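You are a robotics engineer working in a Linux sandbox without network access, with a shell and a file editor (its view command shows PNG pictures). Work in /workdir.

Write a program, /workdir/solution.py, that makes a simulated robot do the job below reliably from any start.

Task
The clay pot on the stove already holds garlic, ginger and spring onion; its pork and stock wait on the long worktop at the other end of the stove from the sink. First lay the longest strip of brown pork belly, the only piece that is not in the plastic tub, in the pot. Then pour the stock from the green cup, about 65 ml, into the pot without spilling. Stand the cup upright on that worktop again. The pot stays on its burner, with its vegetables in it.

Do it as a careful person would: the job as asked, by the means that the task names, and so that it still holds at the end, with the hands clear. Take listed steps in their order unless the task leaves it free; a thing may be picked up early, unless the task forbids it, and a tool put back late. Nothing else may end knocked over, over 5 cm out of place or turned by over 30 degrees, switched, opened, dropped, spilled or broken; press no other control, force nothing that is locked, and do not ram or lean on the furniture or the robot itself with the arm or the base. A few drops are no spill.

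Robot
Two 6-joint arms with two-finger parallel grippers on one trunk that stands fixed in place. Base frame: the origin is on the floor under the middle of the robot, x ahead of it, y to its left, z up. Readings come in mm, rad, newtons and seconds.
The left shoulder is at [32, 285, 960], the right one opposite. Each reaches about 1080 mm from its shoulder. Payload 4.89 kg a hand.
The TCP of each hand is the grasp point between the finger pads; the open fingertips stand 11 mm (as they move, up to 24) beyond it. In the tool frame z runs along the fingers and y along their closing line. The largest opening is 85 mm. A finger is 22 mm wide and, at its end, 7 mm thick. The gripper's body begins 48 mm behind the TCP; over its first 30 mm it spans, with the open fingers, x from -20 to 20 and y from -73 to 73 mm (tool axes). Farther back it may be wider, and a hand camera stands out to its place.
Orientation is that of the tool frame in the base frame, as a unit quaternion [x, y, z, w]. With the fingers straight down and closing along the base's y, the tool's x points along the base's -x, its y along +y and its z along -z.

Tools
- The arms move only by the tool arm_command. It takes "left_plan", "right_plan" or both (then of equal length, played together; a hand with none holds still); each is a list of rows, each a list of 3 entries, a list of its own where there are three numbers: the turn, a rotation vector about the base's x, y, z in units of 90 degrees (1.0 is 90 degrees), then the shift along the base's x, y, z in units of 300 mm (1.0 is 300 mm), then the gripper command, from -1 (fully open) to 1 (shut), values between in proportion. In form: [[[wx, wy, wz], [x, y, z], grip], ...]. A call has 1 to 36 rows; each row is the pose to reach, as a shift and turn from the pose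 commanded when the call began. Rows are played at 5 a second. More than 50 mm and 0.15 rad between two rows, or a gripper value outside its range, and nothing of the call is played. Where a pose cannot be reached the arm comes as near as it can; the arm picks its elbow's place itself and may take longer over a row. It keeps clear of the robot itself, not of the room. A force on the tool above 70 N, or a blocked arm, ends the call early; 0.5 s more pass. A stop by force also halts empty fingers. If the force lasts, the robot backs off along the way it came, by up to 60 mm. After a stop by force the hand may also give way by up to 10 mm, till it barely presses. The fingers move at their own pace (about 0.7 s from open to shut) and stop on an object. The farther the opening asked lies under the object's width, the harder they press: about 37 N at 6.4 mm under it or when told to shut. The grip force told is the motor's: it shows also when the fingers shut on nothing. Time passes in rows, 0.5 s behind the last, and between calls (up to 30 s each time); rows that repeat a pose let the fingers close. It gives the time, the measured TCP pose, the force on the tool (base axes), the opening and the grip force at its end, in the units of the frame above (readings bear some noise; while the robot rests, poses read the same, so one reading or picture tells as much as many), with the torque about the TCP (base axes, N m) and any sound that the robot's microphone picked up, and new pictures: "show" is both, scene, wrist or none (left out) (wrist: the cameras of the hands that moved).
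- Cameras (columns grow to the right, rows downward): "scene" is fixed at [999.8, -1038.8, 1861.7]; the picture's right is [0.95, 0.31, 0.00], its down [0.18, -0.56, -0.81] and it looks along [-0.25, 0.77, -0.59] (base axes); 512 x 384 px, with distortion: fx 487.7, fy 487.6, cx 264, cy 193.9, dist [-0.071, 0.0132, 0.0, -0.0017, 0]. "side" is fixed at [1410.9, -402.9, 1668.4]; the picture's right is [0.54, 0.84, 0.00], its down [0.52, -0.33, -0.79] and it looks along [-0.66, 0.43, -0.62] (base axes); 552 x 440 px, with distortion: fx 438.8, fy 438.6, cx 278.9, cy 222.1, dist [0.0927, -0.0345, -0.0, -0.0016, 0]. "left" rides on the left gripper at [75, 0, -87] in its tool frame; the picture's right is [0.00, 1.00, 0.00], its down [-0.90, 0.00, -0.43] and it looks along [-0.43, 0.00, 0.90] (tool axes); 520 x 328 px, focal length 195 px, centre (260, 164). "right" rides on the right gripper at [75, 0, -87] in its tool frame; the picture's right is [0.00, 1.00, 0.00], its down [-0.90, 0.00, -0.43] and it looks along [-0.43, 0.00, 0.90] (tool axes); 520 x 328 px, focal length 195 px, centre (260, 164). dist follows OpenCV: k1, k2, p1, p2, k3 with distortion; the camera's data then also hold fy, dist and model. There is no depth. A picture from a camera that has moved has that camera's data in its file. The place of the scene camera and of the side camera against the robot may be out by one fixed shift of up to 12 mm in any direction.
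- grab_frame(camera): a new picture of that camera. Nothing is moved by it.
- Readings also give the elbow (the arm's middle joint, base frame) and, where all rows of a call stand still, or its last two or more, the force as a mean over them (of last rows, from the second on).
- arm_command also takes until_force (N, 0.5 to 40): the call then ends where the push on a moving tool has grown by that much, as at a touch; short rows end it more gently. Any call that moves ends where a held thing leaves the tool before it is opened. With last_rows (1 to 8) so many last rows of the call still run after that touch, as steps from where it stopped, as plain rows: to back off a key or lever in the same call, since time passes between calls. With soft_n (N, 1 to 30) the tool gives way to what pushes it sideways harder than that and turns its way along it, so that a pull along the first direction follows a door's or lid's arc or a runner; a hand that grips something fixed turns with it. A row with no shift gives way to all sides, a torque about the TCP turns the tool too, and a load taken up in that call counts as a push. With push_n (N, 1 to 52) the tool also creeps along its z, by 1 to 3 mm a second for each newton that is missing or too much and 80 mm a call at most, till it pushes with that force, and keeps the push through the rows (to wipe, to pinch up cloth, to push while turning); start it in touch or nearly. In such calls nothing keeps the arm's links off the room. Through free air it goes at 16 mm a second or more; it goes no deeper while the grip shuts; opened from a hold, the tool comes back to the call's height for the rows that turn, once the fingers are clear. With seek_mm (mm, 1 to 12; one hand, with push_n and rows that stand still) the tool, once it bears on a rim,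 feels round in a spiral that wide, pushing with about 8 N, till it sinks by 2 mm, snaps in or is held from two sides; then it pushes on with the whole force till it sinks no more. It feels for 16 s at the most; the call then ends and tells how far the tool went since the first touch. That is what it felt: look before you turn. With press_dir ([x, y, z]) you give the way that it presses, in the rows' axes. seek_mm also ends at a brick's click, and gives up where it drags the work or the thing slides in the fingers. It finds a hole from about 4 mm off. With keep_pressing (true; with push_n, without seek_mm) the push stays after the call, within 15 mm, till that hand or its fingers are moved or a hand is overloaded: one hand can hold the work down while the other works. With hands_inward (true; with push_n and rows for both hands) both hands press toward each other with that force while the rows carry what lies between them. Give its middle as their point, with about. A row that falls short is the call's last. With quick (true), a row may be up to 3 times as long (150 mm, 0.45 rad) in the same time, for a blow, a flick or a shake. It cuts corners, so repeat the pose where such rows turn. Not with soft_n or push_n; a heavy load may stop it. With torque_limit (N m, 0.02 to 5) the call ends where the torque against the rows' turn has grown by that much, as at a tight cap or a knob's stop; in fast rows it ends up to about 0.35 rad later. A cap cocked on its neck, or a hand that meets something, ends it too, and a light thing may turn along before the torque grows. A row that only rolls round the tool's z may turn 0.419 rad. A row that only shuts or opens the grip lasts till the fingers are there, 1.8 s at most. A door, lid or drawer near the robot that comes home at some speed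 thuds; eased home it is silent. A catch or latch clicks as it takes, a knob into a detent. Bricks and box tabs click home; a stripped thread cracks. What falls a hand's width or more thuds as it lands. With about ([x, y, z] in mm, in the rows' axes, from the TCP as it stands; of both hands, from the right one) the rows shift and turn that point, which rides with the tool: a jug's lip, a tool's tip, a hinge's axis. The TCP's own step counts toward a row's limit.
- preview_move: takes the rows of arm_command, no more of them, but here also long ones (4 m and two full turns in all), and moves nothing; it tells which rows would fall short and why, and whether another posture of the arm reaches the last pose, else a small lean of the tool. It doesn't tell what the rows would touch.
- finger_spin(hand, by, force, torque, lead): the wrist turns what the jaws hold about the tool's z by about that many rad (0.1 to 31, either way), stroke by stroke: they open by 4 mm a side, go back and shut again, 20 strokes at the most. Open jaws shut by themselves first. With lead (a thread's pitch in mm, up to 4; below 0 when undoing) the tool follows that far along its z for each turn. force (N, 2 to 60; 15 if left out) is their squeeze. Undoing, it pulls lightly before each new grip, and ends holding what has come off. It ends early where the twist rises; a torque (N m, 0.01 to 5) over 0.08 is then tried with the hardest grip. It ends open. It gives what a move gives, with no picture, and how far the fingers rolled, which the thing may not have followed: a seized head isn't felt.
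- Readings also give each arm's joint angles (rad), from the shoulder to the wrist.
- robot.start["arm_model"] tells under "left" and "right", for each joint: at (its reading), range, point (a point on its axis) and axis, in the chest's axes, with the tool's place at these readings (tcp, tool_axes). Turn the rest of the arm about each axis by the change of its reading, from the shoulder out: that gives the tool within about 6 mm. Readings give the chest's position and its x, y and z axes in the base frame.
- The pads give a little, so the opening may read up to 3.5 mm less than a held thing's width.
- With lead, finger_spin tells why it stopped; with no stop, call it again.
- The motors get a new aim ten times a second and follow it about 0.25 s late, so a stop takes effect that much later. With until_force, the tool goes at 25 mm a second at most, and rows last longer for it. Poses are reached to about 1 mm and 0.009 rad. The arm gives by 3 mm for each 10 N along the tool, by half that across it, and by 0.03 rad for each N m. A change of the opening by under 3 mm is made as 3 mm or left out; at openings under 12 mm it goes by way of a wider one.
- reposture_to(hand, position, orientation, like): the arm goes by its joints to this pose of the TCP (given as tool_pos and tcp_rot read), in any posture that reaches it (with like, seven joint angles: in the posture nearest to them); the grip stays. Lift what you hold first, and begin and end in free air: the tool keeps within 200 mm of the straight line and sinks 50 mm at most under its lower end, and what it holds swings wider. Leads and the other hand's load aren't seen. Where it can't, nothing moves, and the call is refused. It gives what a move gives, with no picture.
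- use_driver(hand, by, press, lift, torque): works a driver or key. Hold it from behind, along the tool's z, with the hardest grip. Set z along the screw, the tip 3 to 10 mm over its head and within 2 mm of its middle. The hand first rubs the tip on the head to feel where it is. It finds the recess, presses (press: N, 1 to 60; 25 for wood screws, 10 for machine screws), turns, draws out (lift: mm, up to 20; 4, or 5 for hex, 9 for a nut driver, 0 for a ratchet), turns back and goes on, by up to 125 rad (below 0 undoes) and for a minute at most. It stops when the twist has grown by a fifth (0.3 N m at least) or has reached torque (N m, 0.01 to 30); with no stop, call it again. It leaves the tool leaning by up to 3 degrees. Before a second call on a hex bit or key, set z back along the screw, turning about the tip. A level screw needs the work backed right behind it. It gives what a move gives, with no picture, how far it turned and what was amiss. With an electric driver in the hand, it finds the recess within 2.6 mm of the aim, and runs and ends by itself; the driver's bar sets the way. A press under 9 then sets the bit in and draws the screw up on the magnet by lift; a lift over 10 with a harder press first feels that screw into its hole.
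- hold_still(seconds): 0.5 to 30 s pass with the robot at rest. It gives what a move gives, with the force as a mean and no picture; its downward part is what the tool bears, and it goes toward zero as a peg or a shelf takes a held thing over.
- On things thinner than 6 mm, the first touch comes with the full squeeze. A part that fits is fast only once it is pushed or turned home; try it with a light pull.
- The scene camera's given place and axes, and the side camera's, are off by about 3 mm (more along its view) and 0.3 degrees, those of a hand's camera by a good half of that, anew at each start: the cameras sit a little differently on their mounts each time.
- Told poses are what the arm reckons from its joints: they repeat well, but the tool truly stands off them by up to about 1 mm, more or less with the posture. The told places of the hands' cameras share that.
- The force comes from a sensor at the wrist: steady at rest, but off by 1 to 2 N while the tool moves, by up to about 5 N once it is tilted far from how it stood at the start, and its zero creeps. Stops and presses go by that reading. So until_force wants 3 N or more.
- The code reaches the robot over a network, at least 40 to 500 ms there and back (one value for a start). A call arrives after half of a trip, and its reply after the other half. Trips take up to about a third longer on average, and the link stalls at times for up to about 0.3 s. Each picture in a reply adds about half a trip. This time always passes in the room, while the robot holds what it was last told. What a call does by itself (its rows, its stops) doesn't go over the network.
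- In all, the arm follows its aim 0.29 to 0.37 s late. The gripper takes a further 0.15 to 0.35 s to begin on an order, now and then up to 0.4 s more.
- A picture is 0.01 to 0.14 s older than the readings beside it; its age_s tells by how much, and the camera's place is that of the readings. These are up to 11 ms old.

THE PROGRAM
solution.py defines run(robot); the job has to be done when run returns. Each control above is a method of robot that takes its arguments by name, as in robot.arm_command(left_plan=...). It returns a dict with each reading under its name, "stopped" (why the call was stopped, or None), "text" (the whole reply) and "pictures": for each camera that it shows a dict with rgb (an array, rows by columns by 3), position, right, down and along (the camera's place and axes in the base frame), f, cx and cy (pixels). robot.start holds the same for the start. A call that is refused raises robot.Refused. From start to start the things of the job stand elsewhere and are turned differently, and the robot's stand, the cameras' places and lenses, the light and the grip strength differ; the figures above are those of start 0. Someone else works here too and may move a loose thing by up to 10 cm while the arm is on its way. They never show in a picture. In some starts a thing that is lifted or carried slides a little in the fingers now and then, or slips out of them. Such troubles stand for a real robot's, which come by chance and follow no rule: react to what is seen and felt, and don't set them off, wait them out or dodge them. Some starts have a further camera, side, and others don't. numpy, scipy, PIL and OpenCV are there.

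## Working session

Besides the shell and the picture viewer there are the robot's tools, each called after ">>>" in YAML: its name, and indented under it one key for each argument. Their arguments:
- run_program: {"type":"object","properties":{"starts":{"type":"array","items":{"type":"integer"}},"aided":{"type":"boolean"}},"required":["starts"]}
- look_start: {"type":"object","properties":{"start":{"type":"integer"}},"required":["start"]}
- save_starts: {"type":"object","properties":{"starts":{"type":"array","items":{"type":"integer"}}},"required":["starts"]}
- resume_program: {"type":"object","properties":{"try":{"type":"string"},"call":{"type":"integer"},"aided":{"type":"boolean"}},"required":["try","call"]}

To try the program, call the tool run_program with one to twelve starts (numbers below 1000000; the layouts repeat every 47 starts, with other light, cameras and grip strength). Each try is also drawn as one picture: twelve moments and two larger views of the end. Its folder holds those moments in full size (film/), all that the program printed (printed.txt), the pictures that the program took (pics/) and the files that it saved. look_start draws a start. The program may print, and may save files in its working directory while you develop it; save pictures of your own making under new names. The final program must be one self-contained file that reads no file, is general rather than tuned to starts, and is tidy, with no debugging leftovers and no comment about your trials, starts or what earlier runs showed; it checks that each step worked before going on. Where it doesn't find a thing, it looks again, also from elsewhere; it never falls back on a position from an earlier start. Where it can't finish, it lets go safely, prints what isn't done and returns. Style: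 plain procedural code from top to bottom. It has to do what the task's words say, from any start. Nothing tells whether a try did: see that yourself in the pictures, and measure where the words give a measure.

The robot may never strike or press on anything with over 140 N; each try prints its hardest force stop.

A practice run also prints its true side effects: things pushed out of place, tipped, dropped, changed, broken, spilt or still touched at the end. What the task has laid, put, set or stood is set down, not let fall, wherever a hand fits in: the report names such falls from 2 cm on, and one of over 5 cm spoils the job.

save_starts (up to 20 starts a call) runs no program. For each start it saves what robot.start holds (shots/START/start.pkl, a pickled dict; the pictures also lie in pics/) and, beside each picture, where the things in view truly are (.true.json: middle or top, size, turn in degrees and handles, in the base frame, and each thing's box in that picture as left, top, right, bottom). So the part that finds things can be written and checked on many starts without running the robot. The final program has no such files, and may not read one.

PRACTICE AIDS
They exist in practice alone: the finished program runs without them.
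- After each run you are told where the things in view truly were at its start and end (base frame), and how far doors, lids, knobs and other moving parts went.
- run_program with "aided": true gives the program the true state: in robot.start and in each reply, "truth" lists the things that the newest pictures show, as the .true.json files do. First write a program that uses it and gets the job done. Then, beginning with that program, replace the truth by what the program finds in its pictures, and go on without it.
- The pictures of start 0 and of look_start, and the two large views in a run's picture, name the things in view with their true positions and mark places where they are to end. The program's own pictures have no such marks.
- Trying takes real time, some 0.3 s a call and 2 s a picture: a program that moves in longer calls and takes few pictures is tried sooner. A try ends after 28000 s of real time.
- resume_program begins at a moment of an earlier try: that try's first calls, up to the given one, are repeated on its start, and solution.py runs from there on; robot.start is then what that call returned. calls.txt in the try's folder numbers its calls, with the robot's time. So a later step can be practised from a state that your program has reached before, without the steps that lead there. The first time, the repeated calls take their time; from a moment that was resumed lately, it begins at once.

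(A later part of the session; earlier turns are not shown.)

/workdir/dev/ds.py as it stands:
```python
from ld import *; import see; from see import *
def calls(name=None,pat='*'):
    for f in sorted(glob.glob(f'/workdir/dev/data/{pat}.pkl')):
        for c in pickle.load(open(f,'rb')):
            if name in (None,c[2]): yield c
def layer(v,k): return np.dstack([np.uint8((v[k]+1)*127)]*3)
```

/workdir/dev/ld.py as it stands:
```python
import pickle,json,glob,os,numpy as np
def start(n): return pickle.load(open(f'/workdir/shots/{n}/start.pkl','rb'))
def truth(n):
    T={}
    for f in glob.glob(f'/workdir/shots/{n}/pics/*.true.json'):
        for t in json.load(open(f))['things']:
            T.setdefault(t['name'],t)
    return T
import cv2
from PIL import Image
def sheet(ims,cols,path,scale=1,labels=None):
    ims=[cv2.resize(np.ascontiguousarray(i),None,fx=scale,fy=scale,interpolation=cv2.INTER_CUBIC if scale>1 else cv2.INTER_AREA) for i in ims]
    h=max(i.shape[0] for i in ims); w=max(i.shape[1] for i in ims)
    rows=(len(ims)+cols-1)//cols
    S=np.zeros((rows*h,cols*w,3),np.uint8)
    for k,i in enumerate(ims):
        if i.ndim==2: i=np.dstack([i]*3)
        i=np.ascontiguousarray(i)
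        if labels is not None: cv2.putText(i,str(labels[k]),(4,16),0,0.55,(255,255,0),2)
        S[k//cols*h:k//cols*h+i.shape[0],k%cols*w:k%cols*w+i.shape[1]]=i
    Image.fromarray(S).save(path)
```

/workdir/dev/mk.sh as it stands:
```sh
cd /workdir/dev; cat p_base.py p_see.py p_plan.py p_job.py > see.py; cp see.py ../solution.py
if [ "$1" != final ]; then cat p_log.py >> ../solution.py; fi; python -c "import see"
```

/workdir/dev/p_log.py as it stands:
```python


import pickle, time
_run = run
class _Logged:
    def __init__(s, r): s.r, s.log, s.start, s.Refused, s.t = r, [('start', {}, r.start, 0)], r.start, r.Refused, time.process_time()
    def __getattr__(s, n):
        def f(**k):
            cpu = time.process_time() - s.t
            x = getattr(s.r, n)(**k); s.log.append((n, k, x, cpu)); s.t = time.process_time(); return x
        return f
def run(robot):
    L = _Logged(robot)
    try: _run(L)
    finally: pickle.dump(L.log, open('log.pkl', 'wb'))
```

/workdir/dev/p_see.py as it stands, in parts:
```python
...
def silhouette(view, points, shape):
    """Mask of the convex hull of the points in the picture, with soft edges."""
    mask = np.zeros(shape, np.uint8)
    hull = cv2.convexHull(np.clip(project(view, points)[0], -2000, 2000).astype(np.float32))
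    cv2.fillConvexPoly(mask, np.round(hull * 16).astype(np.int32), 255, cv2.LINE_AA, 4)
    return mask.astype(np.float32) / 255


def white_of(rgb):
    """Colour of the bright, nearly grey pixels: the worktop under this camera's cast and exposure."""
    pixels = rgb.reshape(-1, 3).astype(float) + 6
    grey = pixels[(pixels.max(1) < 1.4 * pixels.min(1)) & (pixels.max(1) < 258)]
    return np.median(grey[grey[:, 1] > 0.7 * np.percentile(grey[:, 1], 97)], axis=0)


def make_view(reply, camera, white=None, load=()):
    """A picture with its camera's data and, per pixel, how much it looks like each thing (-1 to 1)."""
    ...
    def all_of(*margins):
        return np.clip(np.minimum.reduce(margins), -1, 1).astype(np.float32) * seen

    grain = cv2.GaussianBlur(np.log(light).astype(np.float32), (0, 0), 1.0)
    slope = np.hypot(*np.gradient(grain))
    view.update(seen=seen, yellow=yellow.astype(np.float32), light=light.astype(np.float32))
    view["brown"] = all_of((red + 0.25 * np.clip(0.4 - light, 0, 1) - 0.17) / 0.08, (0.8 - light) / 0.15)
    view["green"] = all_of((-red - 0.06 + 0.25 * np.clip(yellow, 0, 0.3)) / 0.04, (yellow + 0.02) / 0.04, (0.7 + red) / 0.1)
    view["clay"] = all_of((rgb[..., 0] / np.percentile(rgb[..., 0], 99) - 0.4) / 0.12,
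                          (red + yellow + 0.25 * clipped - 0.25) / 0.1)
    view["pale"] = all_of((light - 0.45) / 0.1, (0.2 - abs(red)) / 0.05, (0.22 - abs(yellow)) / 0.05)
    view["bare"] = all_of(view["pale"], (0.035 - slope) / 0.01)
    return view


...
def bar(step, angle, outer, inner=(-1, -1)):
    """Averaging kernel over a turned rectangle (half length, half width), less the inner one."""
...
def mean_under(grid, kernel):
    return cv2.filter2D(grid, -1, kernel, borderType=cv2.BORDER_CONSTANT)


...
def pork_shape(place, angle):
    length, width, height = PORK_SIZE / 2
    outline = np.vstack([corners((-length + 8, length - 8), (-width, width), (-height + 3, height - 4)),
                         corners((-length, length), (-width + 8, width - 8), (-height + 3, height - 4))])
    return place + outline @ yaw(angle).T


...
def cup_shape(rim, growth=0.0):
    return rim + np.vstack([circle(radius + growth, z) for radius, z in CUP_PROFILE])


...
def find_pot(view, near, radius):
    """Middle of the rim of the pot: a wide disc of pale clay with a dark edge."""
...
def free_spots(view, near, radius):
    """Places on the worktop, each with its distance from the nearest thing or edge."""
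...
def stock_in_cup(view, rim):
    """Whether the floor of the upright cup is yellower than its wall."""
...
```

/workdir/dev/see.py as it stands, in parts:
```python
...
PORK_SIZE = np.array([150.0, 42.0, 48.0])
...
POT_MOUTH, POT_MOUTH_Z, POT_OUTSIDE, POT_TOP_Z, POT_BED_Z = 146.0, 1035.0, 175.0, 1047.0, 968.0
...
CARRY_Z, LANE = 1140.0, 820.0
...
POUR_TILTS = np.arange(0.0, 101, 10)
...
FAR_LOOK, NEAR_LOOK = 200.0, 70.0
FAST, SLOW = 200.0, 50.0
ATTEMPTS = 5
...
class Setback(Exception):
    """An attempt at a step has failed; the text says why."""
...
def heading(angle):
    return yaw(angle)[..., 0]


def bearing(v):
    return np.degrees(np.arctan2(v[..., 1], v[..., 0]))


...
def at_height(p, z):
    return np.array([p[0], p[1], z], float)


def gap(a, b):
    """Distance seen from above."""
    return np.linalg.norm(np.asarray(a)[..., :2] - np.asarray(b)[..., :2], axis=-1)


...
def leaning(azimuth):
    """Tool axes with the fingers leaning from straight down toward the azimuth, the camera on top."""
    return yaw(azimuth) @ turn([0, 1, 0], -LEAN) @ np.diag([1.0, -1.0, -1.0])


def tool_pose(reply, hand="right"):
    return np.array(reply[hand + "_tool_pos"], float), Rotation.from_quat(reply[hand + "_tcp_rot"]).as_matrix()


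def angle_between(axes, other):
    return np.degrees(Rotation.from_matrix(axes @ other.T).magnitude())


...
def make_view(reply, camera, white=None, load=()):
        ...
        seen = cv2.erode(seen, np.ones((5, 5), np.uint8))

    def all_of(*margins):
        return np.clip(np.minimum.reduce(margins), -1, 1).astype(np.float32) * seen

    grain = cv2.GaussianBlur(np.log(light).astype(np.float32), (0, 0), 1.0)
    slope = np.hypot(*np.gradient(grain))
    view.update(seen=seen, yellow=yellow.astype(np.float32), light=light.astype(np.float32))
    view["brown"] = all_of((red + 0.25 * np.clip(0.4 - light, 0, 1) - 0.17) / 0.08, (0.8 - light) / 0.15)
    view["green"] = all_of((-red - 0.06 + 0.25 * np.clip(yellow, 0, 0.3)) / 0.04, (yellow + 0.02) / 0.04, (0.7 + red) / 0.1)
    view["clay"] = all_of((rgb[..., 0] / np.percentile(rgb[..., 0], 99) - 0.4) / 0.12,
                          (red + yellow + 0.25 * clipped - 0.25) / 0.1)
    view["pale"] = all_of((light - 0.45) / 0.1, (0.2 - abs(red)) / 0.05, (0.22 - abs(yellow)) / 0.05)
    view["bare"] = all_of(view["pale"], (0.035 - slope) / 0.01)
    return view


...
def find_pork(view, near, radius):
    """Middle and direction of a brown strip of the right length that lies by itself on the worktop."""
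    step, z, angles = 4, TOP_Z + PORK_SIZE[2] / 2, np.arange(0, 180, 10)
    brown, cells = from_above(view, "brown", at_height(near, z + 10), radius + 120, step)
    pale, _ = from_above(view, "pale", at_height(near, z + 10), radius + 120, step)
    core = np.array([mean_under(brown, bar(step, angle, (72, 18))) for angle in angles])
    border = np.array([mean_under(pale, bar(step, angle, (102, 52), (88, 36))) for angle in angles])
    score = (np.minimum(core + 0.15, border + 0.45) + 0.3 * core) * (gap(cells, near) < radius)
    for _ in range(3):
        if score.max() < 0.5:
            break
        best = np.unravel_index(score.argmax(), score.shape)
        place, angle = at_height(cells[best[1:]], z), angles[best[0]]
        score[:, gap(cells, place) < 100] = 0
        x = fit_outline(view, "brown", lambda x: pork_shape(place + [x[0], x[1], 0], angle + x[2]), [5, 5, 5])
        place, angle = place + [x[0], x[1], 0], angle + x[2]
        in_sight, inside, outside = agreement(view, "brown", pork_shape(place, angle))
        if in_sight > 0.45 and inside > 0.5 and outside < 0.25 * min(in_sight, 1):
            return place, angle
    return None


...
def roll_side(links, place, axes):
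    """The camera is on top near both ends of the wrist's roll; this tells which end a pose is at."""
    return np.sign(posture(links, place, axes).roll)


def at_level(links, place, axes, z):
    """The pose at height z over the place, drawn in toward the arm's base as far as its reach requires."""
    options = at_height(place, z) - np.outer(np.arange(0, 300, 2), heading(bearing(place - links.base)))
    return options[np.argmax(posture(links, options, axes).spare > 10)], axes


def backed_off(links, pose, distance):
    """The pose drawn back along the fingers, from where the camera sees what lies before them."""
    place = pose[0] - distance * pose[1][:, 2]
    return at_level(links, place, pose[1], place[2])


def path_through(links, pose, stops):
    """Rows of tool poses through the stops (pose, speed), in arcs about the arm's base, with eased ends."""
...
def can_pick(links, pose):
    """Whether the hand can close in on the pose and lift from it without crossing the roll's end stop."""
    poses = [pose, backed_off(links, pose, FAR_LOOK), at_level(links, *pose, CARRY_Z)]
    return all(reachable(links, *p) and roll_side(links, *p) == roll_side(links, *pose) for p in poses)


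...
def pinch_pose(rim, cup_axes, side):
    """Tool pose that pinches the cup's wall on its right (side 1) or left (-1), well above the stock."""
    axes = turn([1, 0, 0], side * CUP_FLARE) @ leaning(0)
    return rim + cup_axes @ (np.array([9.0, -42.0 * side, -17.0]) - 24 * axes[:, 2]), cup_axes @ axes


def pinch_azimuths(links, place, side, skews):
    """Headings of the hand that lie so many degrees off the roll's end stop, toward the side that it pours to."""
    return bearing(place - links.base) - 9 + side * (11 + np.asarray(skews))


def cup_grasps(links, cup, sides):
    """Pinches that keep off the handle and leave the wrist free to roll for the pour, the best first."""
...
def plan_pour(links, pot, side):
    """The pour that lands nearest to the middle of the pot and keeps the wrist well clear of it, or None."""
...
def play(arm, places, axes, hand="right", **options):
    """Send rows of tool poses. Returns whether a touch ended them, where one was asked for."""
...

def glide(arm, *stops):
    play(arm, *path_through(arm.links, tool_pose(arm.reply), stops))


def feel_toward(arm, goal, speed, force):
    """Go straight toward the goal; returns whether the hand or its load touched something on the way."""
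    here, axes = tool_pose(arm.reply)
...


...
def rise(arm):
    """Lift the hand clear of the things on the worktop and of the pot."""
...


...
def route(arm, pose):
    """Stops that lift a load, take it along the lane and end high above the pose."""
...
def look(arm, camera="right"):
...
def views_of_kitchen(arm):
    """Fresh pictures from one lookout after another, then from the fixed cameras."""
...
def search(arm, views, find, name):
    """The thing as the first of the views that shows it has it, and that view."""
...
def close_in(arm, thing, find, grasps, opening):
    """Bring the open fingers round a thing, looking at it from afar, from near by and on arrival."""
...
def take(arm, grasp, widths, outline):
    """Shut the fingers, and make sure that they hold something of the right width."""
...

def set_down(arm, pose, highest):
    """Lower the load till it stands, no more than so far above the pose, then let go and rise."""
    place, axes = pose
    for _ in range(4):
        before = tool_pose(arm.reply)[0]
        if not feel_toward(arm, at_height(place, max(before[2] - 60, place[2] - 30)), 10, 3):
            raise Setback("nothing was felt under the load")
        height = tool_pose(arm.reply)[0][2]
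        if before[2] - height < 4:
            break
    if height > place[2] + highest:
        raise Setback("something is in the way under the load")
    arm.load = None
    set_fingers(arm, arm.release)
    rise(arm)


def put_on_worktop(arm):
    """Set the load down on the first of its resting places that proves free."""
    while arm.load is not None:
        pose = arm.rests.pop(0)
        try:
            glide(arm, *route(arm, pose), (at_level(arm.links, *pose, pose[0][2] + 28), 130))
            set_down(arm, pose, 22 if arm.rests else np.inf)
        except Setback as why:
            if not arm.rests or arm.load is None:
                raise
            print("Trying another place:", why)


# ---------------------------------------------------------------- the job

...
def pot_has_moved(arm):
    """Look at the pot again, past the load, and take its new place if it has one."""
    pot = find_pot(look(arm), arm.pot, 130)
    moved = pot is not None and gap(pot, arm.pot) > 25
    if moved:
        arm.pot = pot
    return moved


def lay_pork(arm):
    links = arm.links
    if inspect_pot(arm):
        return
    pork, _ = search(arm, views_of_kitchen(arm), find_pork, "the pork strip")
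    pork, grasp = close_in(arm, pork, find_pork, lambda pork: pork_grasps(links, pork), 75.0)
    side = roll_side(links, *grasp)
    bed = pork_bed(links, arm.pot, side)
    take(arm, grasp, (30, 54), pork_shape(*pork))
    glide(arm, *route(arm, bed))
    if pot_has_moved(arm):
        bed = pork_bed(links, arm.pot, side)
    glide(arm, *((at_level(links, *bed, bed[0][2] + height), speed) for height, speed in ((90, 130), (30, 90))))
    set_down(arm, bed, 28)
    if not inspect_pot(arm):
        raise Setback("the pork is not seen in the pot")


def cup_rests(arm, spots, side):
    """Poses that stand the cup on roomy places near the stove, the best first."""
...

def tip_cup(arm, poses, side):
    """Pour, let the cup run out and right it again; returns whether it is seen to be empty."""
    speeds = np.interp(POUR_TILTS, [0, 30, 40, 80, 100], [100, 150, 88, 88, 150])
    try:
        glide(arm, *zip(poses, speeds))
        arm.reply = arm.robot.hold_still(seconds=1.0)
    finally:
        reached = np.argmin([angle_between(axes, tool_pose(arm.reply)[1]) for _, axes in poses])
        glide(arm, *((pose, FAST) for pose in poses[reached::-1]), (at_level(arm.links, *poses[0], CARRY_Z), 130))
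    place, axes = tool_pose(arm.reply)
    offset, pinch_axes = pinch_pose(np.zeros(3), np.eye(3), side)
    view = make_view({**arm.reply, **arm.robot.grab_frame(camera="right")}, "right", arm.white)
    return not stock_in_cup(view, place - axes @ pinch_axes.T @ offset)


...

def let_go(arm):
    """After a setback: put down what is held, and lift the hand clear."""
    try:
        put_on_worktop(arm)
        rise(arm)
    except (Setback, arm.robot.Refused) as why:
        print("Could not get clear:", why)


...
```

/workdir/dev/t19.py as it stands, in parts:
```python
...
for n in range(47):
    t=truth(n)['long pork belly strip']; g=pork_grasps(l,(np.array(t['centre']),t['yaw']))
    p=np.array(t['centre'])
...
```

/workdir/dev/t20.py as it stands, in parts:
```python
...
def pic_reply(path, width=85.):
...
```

View /tmp/a.png

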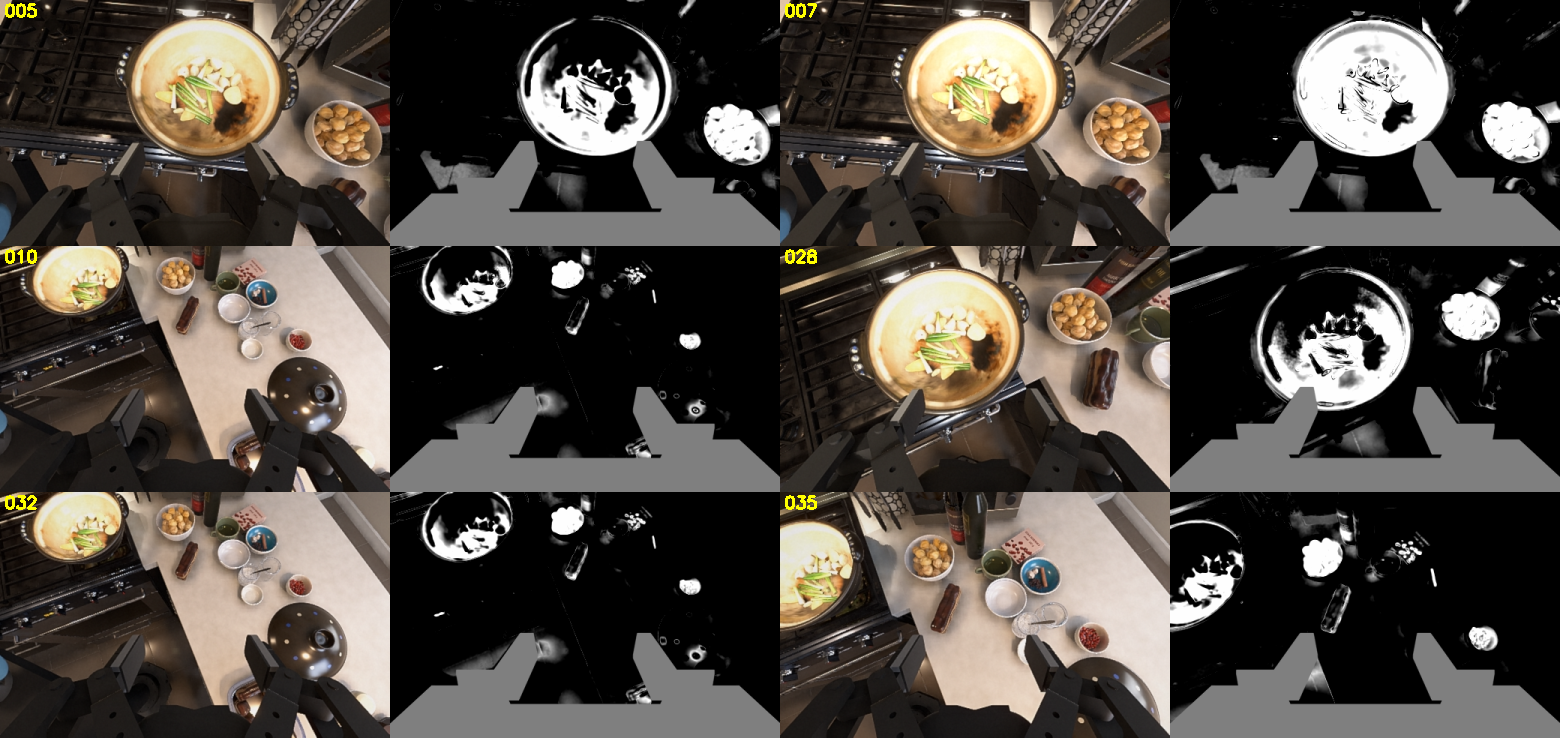

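```bash
cd /workdir/dev; cat > t22.py <<'E'
from t20 import *
for f in ('005','007','010','028'):
    im=pic_reply(f'../runs/019_start8/pics/{f}_right.png')['pictures']['right']['rgb']; b=cv2.GaussianBlur(im,(0,0),.8)
    print(f,np.percentile(b.reshape(-1,3),[99,99.9],axis=0).astype(int).tolist(), b[40:70,240:280].mean((0,1)).round())
for d in sorted(glob.glob('/workdir/runs/01[019]_start*')):
    f=sorted(glob.glob(d+'/pics/*_right.png'))[1]; im=pic_reply(f)['pictures']['right']['rgb']; b=cv2.GaussianBlur(im,(0,0),.8)
    print(d[-3:],np.percentile(b.reshape(-1,3),[99.5],axis=0).astype(int).tolist(),end=' ')
print()
for cam in ('scene','side','left','right'):
    print(cam,sorted(int(np.percentile(cv2.GaussianBlur(start(n)['pictures'][cam]['rgb'],(0,0),.8)[...,0],99.8)) for n in range(60) if cam in start(n)['pictures']))
E
python t22.py
```

```text
005 [[234, 230, 214], [237, 232, 227]] [231. 227. 194.]
007 [[255, 253, 242], [255, 255, 250]] [254. 252. 228.]
010 [[241, 234, 223], [244, 239, 232]] [151. 130. 112.]
028 [[244, 239, 231], [246, 241, 237]] [233. 224. 186.]
101 [[255, 252, 242]] 107 [[255, 255, 242]] 114 [[255, 252, 237]] 119 [[255, 254, 241]] 130 [[255, 255, 253]] 135 [[254, 251, 243]] 138 [[239, 231, 216]] t95 [[255, 250, 222]] 141 [[255, 255, 245]] 143 [[241, 239, 234]] 146 [[255, 254, 231]] 149 [[246, 242, 223]] 151 [[250, 244, 224]] 152 [[249, 255, 248]] 155 [[255, 255, 254]] 160 [[255, 255, 246]] 169 [[251, 227, 209]] 172 [[236, 232, 216]] 181 [[238, 234, 212]] 186 [[255, 254, 237]] t20 [[252, 237, 223]] t27 [[255, 255, 251]] rt7 [[255, 255, 253]] rt8 [[235, 231, 222]] 
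scene [233, 235, 237, 239, 240, 242, 245, 246, 246, 246, 246, 247, 249, 250, 252, 253, 253, 254, 254, 254, 254, 254, 254, 254, 254, 254, 254, 254, 254, 255, 255, 255, 255, 255, 255, 255, 255, 255, 255, 255, 255, 255, 255, 255, 255, 255, 255, 255, 255, 255, 255, 255, 255, 255, 255, 255, 255, 255, 255, 255]
side [221, 223, 223, 232, 238, 241, 243, 244, 244, 244, 245, 245, 248, 248, 251, 252, 252, 252, 253, 253, 254, 254, 255, 255, 255, 255, 255, 255, 255, 255, 255, 255, 255, 255, 255, 255, 255, 255, 255, 255, 255, 255, 255, 255, 255, 255, 255, 255, 255, 255, 255, 255, 255, 255, 255, 255, 255, 255, 255, 255]
left [212, 222, 226, 228, 233, 242, 244, 245, 246, 248, 249, 250, 251, 252, 252, 253, 253, 253, 254, 254, 254, 254, 254, 255, 255, 255, 255, 255, 255, 255, 255, 255, 255, 255, 255, 255, 255, 255, 255, 255, 255, 255, 255, 255, 255, 255, 255, 255, 255, 255, 255, 255, 255, 255, 255, 255, 255, 255, 255, 255]
right [225, 229, 230, 230, 232, 236, 236, 241, 243, 243, 248, 248, 248, 248, 250, 250, 250, 252, 253, 253, 254, 254, 254, 255, 255, 255, 255, 255, 255, 255, 255, 255, 255, 255, 255, 255, 255, 255, 255, 255, 255, 255, 255, 255, 255, 255, 255, 255, 255, 255, 255, 255, 255, 255, 255, 255, 255, 255, 255, 255]
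```

```bash
cd /workdir/dev; python - <<'E'
import re
s=open('p_see.py').read()
s=s.replace('''    view["clay"] = all_of((rgb[..., 0] / np.percentile(rgb[..., 0], 99) - 0.4) / 0.12,
                          (red + yellow + 0.25 * clipped - 0.25) / 0.1)
''','''    glare = rgb[..., 0] / max(np.percentile(rgb[..., 0], 99), 200)
    view["clay"] = all_of((glare - 0.4) / 0.12, np.maximum((red + yellow - 0.25) / 0.1, np.minimum((glare - 0.9) / 0.05, 0.6)))
''')
open('p_see.py','w').write(s)
E
cp see.py see_old.py; sh mk.sh; cat > t23.py <<'E'
from t21 import *
import see_old, collections
from multiprocessing import Pool
def one(job):
    kind,n,x=job; pot=np.array(truth(n%47 if kind=='run' else n)['clay pot']['centre'])
    if kind=='start': r,cam=start(n),x; near,rad=np.array([755,-234,0]),620; key=cam
    else:
        r,cam=pic_reply(x),'right'; z=r['right_tool_pos'][2]; d=gap(r['right_tool_pos'],pot)
        if z<1130 or x.endswith('000_right.png'): return
        key='look' if z>1230 else 'close' if z>1160 and d<200 else 'load' if d<130 else None
        if key is None: return
        near,rad=(np.array([755,-234,0]),620) if key=='look' else (pot,150)
    out=[]
    for m in (see_old,see):
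        W=m.white_of(pic_reply(x[:x.rfind('/')]+'/000_right.png')['pictures']['right']['rgb']) if kind=='run' else None
        p=m.find_pot(m.make_view(r,cam,W),near,rad); out.append(np.nan if p is None else gap(p,pot))
    return key,out,job
jobs=[('start',n,c) for n in range(60) for c in start(n)['pictures']]+[('run',int(f.split('start')[1].split('/')[0]),f) for f in sorted(glob.glob('../runs/01[019]_start*/pics/*_right.png'))]
R=collections.defaultdict(list)
with Pool(8) as P:
    for x in P.map(one,jobs):
        if x: R[x[0]].append(x[1])
for k,v in R.items():
    v=np.array(v); print(k,len(v),'missed',np.isnan(v).sum(0),'median',np.nanmedian(v,0).round(1),'max',np.nanmax(v,0).round(),'>20',(v>20).sum(0))
E
nproc; time python t23.py
```

```text
2
scene 60 missed [1 0] median [8.8 8.7] max [17. 16.] >20 [0 0]
right 60 missed [59 58] median [13.5 12.6] max [13. 13.] >20 [0 0]
left 60 missed [39 26] median [4.2 4.1] max [11. 11.] >20 [0 0]
side 60 missed [4 1] median [7.5 7.7] max [14. 14.] >20 [0 0]
close 73 missed [11  0] median [2.7 2.9] max [5. 5.] >20 [0 0]
look 86 missed [28  7] median [5.5 5.4] max [12. 12.] >20 [0 0]
load 81 missed [27 16] median [5.4 5.7] max [20. 24.] >20 [0 2]
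real	0m46.649s
user	1m24.889s
sys	0m6.838s
```

```bash
cd /workdir/dev; cat > t24.py <<'E'
from ds import *
# colour of pork (inside fitted outline) against everything else that is dark, per look
ims=[];lab=[]
def chroma(va):
    v=make_view(*va); rgb=cv2.GaussianBlur(v['rgb'].astype(np.float32),(0,0),.8)+6
    red=np.log(rgb[...,0]/rgb[...,1])-np.log(v['white'][0]/v['white'][1]); return v,red
for tag,i,name,va,a,x in calls('find_pork'):
    if x is None: continue
    v,red=chroma(va); m=(silhouette(v,pork_shape(*x),red.shape)>.99)&(v['seen']>.9)
    if tag[-3:] in ('151',) and i>30: continue
    o=(~cv2.dilate(m.astype(np.uint8),np.ones((9,9))).astype(bool))&(v['seen']>.9)&(v['light']<.45); o[:60]=0
    print(tag[-3:],int(v['position'][2]),(100*np.percentile(red[m],[10,25,50])).astype(int),(100*np.percentile(v['yellow'][m],[50])).astype(int),(100*np.percentile(v['light'][m],[50,90])).astype(int),(100*np.percentile(red[o],[50,90])).astype(int) if o.any() else '',end=' | ' )
E
python t24.py | tr -s ' '
```

```text
rt3 1436 [11 16 25] [9] [29 60] [ 8 19] | rt3 1217 [ 8 15 26] [6] [28 49] [11 27] | rt3 1113 [ 9 22 32] [10] [23 47] [12 18] | 101 1435 [ 9 18 27] [10] [31 62] [ 8 17] | 101 1217 [ 7 15 26] [6] [29 55] [ 8 16] | 101 1436 [ 8 16 28] [9] [28 67] [ 8 17] | 101 1216 [ 7 16 28] [8] [32 62] [ 8 16] | 101 1114 [ 9 20 30] [9] [23 53] [ 1 14] | 107 1436 [13 22 33] [13] [26 53] [10 20] | 107 1216 [16 27 34] [13] [22 52] [11 20] | 107 1113 [16 25 33] [11] [20 41] [12 19] | 114 1436 [ 9 17 29] [8] [27 56] [ 9 19] | 114 1216 [10 18 30] [9] [28 53] [ 8 28] | 114 1114 [10 20 33] [13] [27 69] [ 8 17] | 114 1215 [ 8 17 29] [9] [28 54] [ 8 18] | 114 1114 [11 20 30] [10] [23 46] [ 7 17] | 119 1436 [ 8 16 24] [13] [32 68] [ 7 16] | 119 1436 [ 8 16 23] [10] [32 65] [ 7 16] | 119 1216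 [ 6 13 25] [4] [29 58] [ 7 17] | 119 1113 [ 6 19 31] [9] [24 53] [ 1 16] | 130 1436 [11 20 28] [15] [34 61] [ 7 16] | 130 1217 [ 5 13 23] [3] [27 52] [ 6 14] | 130 1114 [ 6 18 27] [6] [22 49] [15 90] | 135 1436 [12 23 31] [15] [30 56] [10 19] | 135 1216 [10 23 33] [11] [27 64] [ 2 31] | 135 1114 [ 7 17 30] [9] [24 64] [ 5 12] | 135 1216 [10 23 33] [12] [28 67] [ 1 15] | 135 1114 [11 24 32] [9] [22 52] [ 5 12] | 138 1435 [10 15 24] [8] [29 45] [10 20] | 138 1217 [14 29 37] [13] [25 50] [12 23] | 138 1436 [12 16 25] [11] [30 43] [11 21] | 138 1216 [14 29 37] [14] [24 46] [12 28] | 138 1114 [10 26 35] [12] [24 46] [13 21] | t95 1435 [10 24 34] [13] [22 52] [ 7 17] | t95 1216 [13 27 37] [14] [23 56] [ 8 17] | t95 1113 [13 24 34] [13] [22 48] [ 7 13] | 141 1435 [ 9 19 31] [13] [24 51] [ 8 17] | 141 1216 [13 25 33] [11] [23 52] [ 9 14] | 141 1113 [14 28 35] [10] [21 44] [ 9 13] | 141 1058 [22 27 32] [9] [18 23] [ 9 13] | 143 1435 [13 21 32] [12] [26 56] [ 8 17] | 143 1216 [14 27 34] [9] [25 46] [ 0 11] | 143 1114 [11 26 32] [6] [22 47] [ 2 11] | 143 1059 [20 26 32] [7] [19 25] [ 3 11] | 146 1436 [ 5 18 24] [10] [36 65] [ 9 18] | 146 1215 [10 16 30] [9] [26 51] [ 8 16] | 146 1114 [10 20 34] [12] [24 55] [ 2 14] | 146 1216 [10 18 31] [10] [25 56] [ 9 17] | 146 1114 [ 9 21 31] [9] [21 46] [ 2 30] | 146 1059 [ 8 21 33] [8] [18 40] [ 4 29] | 149 1435 [ 8 17 31] [12] [24 60] [ 8 18] | 149 1216 [11 24 36] [12] [22 48] [ 7 17] | 149 1114 [10 20 30] [15] [25 42] [1 9] | 149 1216 [ 8 14 30] [11] [25 47] [ 7 17] | 149 1114 [ 7 21 33] [10] [22 51] [ 2 11] | 149 1058 [ 9 26 34] [10] [21 41] [5 9] | 151 1436 [ 9 19 31] [12] [27 56] [ 8 17] | 151 1216 [12 24 34] [10] [24 51] [10 18] | 151 1436 [11 21 32] [11] [26 48] [ 9 19] | 151 1217 [12 24 34] [13] [24 51] [10 17] | 151 1114 [10 26 34] [11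] [21 46] [11 18] | 151 1216 [12 23 33] [12] [24 51] [10 17] | 151 1114 [10 24 33] [11] [21 46] [11 17] | 152 1436 [10 17 27] [9] [26 51] [ 6 14] | 152 1216 [14 24 31] [9] [23 59] [ 8 16] | 152 1114 [ 9 22 29] [7] [22 54] [ 8 12] | 152 1059 [11 22 31] [7] [19 30] [ 8 12] | 155 1436 [ 9 13 14] [17] [23 32] [ 8 17] | 155 1435 [ 8 12 14] [16] [21 29] [ 7 16] | 155 1435 [ 9 17 30] [10] [27 55] [ 8 16] | 155 1216 [11 23 33] [9] [25 51] [ 6 15] | 155 1114 [ 7 17 29] [7] [22 51] [ 4 13] | 155 1058 [12 21 33] [7] [19 38] [ 3 12] | 160 1436 [10 21 32] [16] [25 55] [ 8 18] | 160 1216 [12 23 30] [11] [24 49] [ 5 14] | 160 1115 [16 26 33] [11] [21 39] [ 8 14] | 160 1059 [21 31 39] [14] [18 27] [ 8 14] | 169 1435 [12 25 37] [13] [23 56] [ 9 19] | 169 1216 [15 30 36] [11] [24 46] [ 8 15] | 169 1114 [12 29 34] [10] [23 45] [ 7 14] | 169 1058 [10 26 31] [9] [22 37] [ 6 12] | 169 1435 [ 9 22 35] [12] [23 58] [ 8 18] | 169 1215 [16 31 37] [12] [23 45] [ 9 16] | 169 1113 [14 29 34] [10] [24 45] [ 7 14] | 169 1059 [12 27 32] [9] [22 37] [ 6 13] | 172 1435 [11 20 29] [15] [31 59] [ 8 17] | 172 1217 [13 26 38] [14] [23 61] [ 3 20] | 172 1114 [18 32 38] [14] [23 40] [ 5 31] | 172 1058 [26 33 39] [15] [21 33] [ 3 11] | 181 1435 [13 20 31] [11] [23 39] [ 7 18] | 181 1216 [13 26 38] [14] [23 41] [10 19] | 181 1113 [10 23 36] [12] [21 42] [10 19] | 181 1058 [11 28 36] [12] [20 38] [ 9 19] | 186 1435 [11 18 27] [9] [27 50] [ 7 16] | 186 1217 [11 21 32] [12] [26 56] [ 8 15] | 186 1114 [ 6 17 30] [9] [23 50] [ 9 16] | 186 1058 [10 21 33] [7] [19 38] [ 6 14] | 
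```

```bash
cd /workdir/dev; cat > t25.py <<'E'
from t20 import *
import collections, types, sys
from multiprocessing import Pool
src=open('see.py').read()
def variant(thr,bonus,core,ins,out):
    s=src.replace('red + 0.25 * np.clip(0.4 - light, 0, 1) - 0.17',f'red + {bonus} * np.clip(0.4 - light, 0, 1) - {thr}')
    s=s.replace('np.minimum(core + 0.15, border + 0.45) + 0.3 * core',f'np.minimum(core + {core}, border + 0.45) + 0.3 * core')
    s=s.replace('inside > 0.5 and outside < 0.25 * min(in_sight, 1)',f'inside > {ins} and outside < {out}')
    m=types.ModuleType('m'); exec(s,m.__dict__); return m
V=[variant(.17,.25,.15,.5,'0.25*min(in_sight,1)'),variant(.2,.1,.4,.45,'0.2'),variant(.22,.1,.5,.4,'0.2'),variant(.22,.25,.35,.45,'0.2')]
C=list(calls('find_pork'))
def one(job):
    if job[0]=='start':
        _,n,cam=job; va=(start(n),cam); a=(np.array([755,-234,0]),620); ref=np.array(truth(n)['long pork belly strip']['centre']); key=cam
    else:
        tag,i,_,va,a,x=C[job[1]]; ref=None if x is None else x[0]; z=va[0]['pictures'][va[1]]['position'][2]
        key='look' if z>1300 else 'far' if z>1180 else 'near' if z>1090 else 'arr'; job=(tag[-3:],i)
    res=[m.find_pork(m.make_view(*va),*a) for m in V]
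    if ref is None: return 'odd',(job,key,[None if p is None else p[0][:2].round().astype(int).tolist() for p in res])
    return key,([np.nan if p is None else gap(p[0],ref) for p in res],job)
jobs=[('start',n,c) for n in range(60) for c in start(n)['pictures'] if c!='left']+[('run',k) for k in range(len(C))]
R=collections.defaultdict(list)
with Pool(2) as P:
    for x in P.map(one,jobs): R[x[0]].append(x[1])
for k,w in R.items():
    if k=='odd':
        for x in w: print(x)
        continue
    v=np.array([x[0] for x in w]); print(k,len(v),'missed',np.isnan(v).sum(0),'median',np.nanmedian(v,0).round(1),'p95',np.nanpercentile(v,95,0).round(1),'>30',(v>30).sum(0))
    if k in('look','far','near','arr'): print([(x[1],np.round(x[0])) for x in w if not (np.array(x[0])<6).all()])
E
time OMP_NUM_THREADS=1 python t25.py
```

```text
scene 60 missed [0 0 0 0] median [10.7 10.4 11.6 11.5] p95 [18.3 19.8 20.  19.9] >30 [0 0 0 0]
right 60 missed [7 7 8 9] median [4.6 5.1 5.7 5.9] p95 [11.1 13.9 17.5 17. ] >30 [0 0 0 1]
side 60 missed [1 4 3 4] median [11.3 11.4 11.7 12.2] p95 [18.3 18.7 20.  19.6] >30 [1 0 1 0]
look 31 missed [0 0 0 0] median [0.  1.8 2.4 2.3] p95 [  0.  189.6 191.1 190.1] >30 [0 2 2 2]
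[(('151', 129), array([0., 6., 8., 4.])), (('155', 6), array([  0., 369., 369., 370.])), (('155', 13), array([  0., 370., 371., 371.])), (('155', 20), array([ 0., 10., 13., 11.]))]
far 44 missed [0 0 0 0] median [0.  1.2 1.6 1.9] p95 [0.  4.6 4.6 4.7] >30 [0 0 0 0]
[(('151', 131), array([0., 6., 7., 7.]))]
near 41 missed [0 0 1 0] median [0.  0.3 0.5 0.5] p95 [0.  2.  3.9 2.7] >30 [0 0 0 0]
[(('114', 16), array([0., 8., 8., 8.])), (('149', 11), array([ 0.,  2., nan,  3.]))]
(('101', 11), 'near', [None, None, None, None])
(('119', 9), 'far', [[691, -201], [690, -203], [691, -202], [691, -203]])
(('138', 10), 'near', [[584, -377], [584, -378], [584, -378], [584, -378]])
(('151', 10), 'near', [None, [643, -160], [643, -160], [643, -160]])
(('151', 13), 'far', [None, [652, -159], [652, -160], [652, -159]])
(('151', 25), 'arr', [None, [648, -167], [648, -167], [648, -167]])
(('151', 33), 'arr', [None, [648, -166], [649, -167], [648, -167]])
(('151', 41), 'arr', [None, [649, -167], [648, -167], [649, -167]])
(('151', 49), 'arr', [None, [648, -167], [648, -166], [648, -167]])
(('151', 62), 'arr', [None, [648, -166], [648, -167], [648, -167]])
(('151', 70), 'arr', [None, [648, -167], [648, -167], [648, -166]])
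(('151', 78), 'arr', [None, [648, -166], [648, -167], [648, -166]])
(('151', 86), 'arr', [None, [648, -166], [648, -166], [648, -167]])
(('151', 99), 'arr', [None, [648, -166], [648, -166], [648, -166]])
(('151', 107), 'arr', [None, [648, -167], [648, -167], [648, -167]])
(('151', 115), 'arr', [None, [648, -166], [648, -167], [648, -166]])
(('151', 123), 'arr', [None, [648, -167], [648, -167], [648, -167]])
(('151', 136), 'arr', [None, [648, -167], [648, -166], [648, -166]])
(('151', 144), 'arr', [None, [648, -167], [648, -167], [648, -166]])
(('151', 152), 'arr', [None, [648, -166], [648, -167], [648, -167]])
(('151', 160), 'arr', [None, [648, -166], [648, -167], [648, -166]])
(('155', 8), 'far', [None, None, None, None])
(('155', 15), 'far', [None, None, None, [715, -596]])
arr 12 missed [0 0 0 0] median [0.  0.3 0.5 0.4] p95 [0.  0.6 0.9 0.7] >30 [0 0 0 0]
[]
real	2m56.070s
user	5m23.194s
sys	0m13.934s
```

```bash
cd /workdir/dev; python - <<'E'
s=open('p_see.py').read()
s=s.replace('red + 0.25 * np.clip(0.4 - light, 0, 1) - 0.17','red + 0.1 * np.clip(0.4 - light, 0, 1) - 0.2')
s=s.replace('np.minimum(core + 0.15, border + 0.45)','np.minimum(core + 0.4, border + 0.45)')
s=s.replace('inside > 0.5 and outside < 0.25 * min(in_sight, 1)','inside > 0.45 and outside < 0.2')
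open('p_see.py','w').write(s)

s=open('p_base.py').read()
s=s.replace('FAST, SLOW = 200.0, 50.0','BRISK, FAST, SLOW = 380.0, 200.0, 50.0\nHOVER = 18.0')
open('p_base.py','w').write(s)

s=open('p_job.py').read()
a=s.index('def set_down('); b=s.index('# ---------------------------------------------------------------- the job')
s=s[:a]+'''def set_down(arm, pose, speed, highest):
    """Lower the load till it stands, no more than so far above the pose, then let go and rise."""
    place = pose[0]
    for _ in range(4):
        before = tool_pose(arm.reply)[0]
        if not feel_toward(arm, at_height(place, max(before[2] - 60, place[2] - 30)), speed, 3):
            raise Setback("nothing was felt under the load")
        here, axes = tool_pose(arm.reply)
        if before[2] - here[2] < 4 or here[2] < place[2] + 5:
            break
    if here[2] > place[2] + highest:
        raise Setback("something is in the way under the load")
    arm.load, arm.opening = None, arm.release
    lifted = at_level(arm.links, here, axes, here[2] + 25)
    places, turns = path_through(arm.links, (here, axes), [(lifted, 70), (backed_off(arm.links, lifted, 130), FAST)])
    play(arm, np.array([here, *places]), np.array([axes, *turns]))


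def hovering(links, pose):
    return at_level(links, *pose, pose[0][2] + HOVER)


def put_on_worktop(arm):
    """Set the load down on the first of its resting places that proves free."""
    while arm.load is not None:
        pose = arm.rests.pop(0)
        try:
            if np.linalg.norm(tool_pose(arm.reply)[0] - pose[0]) > HOVER + 10:
                glide(arm, *route(arm, pose), (hovering(arm.links, pose), 130))
            set_down(arm, pose, 18, 22 if arm.rests else np.inf)
        except Setback as why:
            if not arm.rests or arm.load is None:
                raise
            print("Trying another place:", why)


'''+s[b:]
s=s.replace('set_down(arm, bed, 28)','set_down(arm, bed, 10, 28)')
s=s.replace('gap(pot, arm.pot) > 25','gap(pot, arm.pot) > 35')
s=s.replace('''def glide(arm, *stops):
    play(arm, *path_through(arm.links, tool_pose(arm.reply), stops))''','''def glide(arm, *stops, **options):
    play(arm, *path_through(arm.links, tool_pose(arm.reply), stops), **options)''')
a=s.index('def tip_cup('); b=s.index('def let_go(')
s=s[:a]+'''def tip_cup(arm, poses):
    """Pour, then right the cup and bring it over its resting place.

    Stock in the hot pot sets the vegetables dancing, so nothing from here on takes longer than it must.
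    """
    links, rest = arm.links, arm.rests[0]
    lifts = np.linspace(CARRY_Z - poses[0][0][2], 0, len(poses))
    way_back = [at_level(links, place, axes, place[2] + lift) for (place, axes), lift in zip(poses, lifts)]
    try:
        glide(arm, *zip(poses, np.interp(POUR_TILTS, [0, 20, 60, 80], [100, 130, 130, 190])))
    except Setback:
        reached = np.argmin([angle_between(axes, tool_pose(arm.reply)[1]) for _, axes in poses])
        glide(arm, *((pose, FAST) for pose in way_back[reached::-1]))
        raise
    stops = [(pose, BRISK) for pose in way_back[:2:-1] + [at_level(links, *rest, CARRY_Z)]]
    glide(arm, *stops, (hovering(links, rest), 250), quick=True, show="wrist")


def cup_is_empty(arm, side):
    place, axes = tool_pose(arm.reply)
    offset, pinch_axes = pinch_pose(np.zeros(3), np.eye(3), side)
    return not stock_in_cup(make_view(arm.reply, "right", arm.white), place - axes @ pinch_axes.T @ offset)


def pour_stock(arm):
    links = arm.links
    pours = {side: plan_pour(links, arm.pot, side) for side in (1, -1)}
    sides = [side for side in pours if pours[side]]
    cup, view = search(arm, views_of_kitchen(arm), find_cup, "the green cup")
    spots = free_spots(view, links.base + 720 * heading(15), 400)
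    cup, grasp = close_in(arm, cup, find_cup, lambda cup: cup_grasps(links, cup, sides), 26.0)
    side = roll_side(links, *grasp)
    rests, poses = cup_rests(arm, spots, side), pours[side]
    take(arm, grasp, (3.5, 11), cup_shape(cup[0]))
    arm.rests[:0] = rests
    first_width = arm.reply["right_grip_width"]
    for _ in range(2):
        glide(arm, *route(arm, poses[0]))
        if pot_has_moved(arm):
            raise Setback("the pot has been moved")
        if arm.reply["right_grip_width"] < first_width - 1.6:
            raise Setback("the cup has slid too far in the fingers to pour with")
        tip_cup(arm, poses)
        if cup_is_empty(arm, side):
            return
    raise Setback("stock is still seen in the cup")


def stand_cup(arm):
    put_on_worktop(arm)
    search(arm, itertools.chain([look(arm)], views_of_kitchen(arm)), find_cup, "an upright green cup")


'''+s[b:]
s=s.replace('''    try:
        put_on_worktop(arm)
        rise(arm)''','''    try:
        arm.reply = arm.robot.hold_still(seconds=0.5)
        put_on_worktop(arm)
        rise(arm)''')
open('p_job.py','w').write(s)
E
cat > p_check.py <<'E'
_run0 = _run
def _run(robot):
    global begin
    arms = []; b = begin
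    def begin(r): arms.append(b(r)); return arms[0]
    _run0(robot); arm = arms[0]; robot.log.append(('end', {}, {'time': arm.reply['time']}, 0))
    arm.opening = 85; side = roll_side(arm.links, *tool_pose(arm.reply))
    glide(arm, ((at_height(arm.pot - 110 * heading(44), 1140), leaning(pinch_azimuths(arm.links, arm.pot, side, 4))), 400), quick=True, show='wrist')
E
cat > x_bed.py <<'E'

def pork_bed(links, pot, side):
    outward = bearing(pot - links.base)
    for back in range(8, 56, 2):
        place = at_height(pot, POT_BED_Z + PORK_SIZE[2] / 2 + 9) - back * heading(outward) + 56 * heading(-45)
        for skew in sorted(range(-30, 31, 3), key=abs):
            pose = place, leaning(outward + skew)
            if roll_side(links, *pose) == side and can_pick(links, pose):
                return pose
def pork_in_pot(shade, shade_before):
    new = shade * (1 - 0.5 * shade_before)
    s = max(mean_under(new, bar(4, angle, (68, 15))).max() for angle in range(0, 180, 10))
    return s > 0.55
E
sh mk.sh; cat see.py x_bed.py p_log.py p_check.py > ../solution.py
```

```text
(no output)
```

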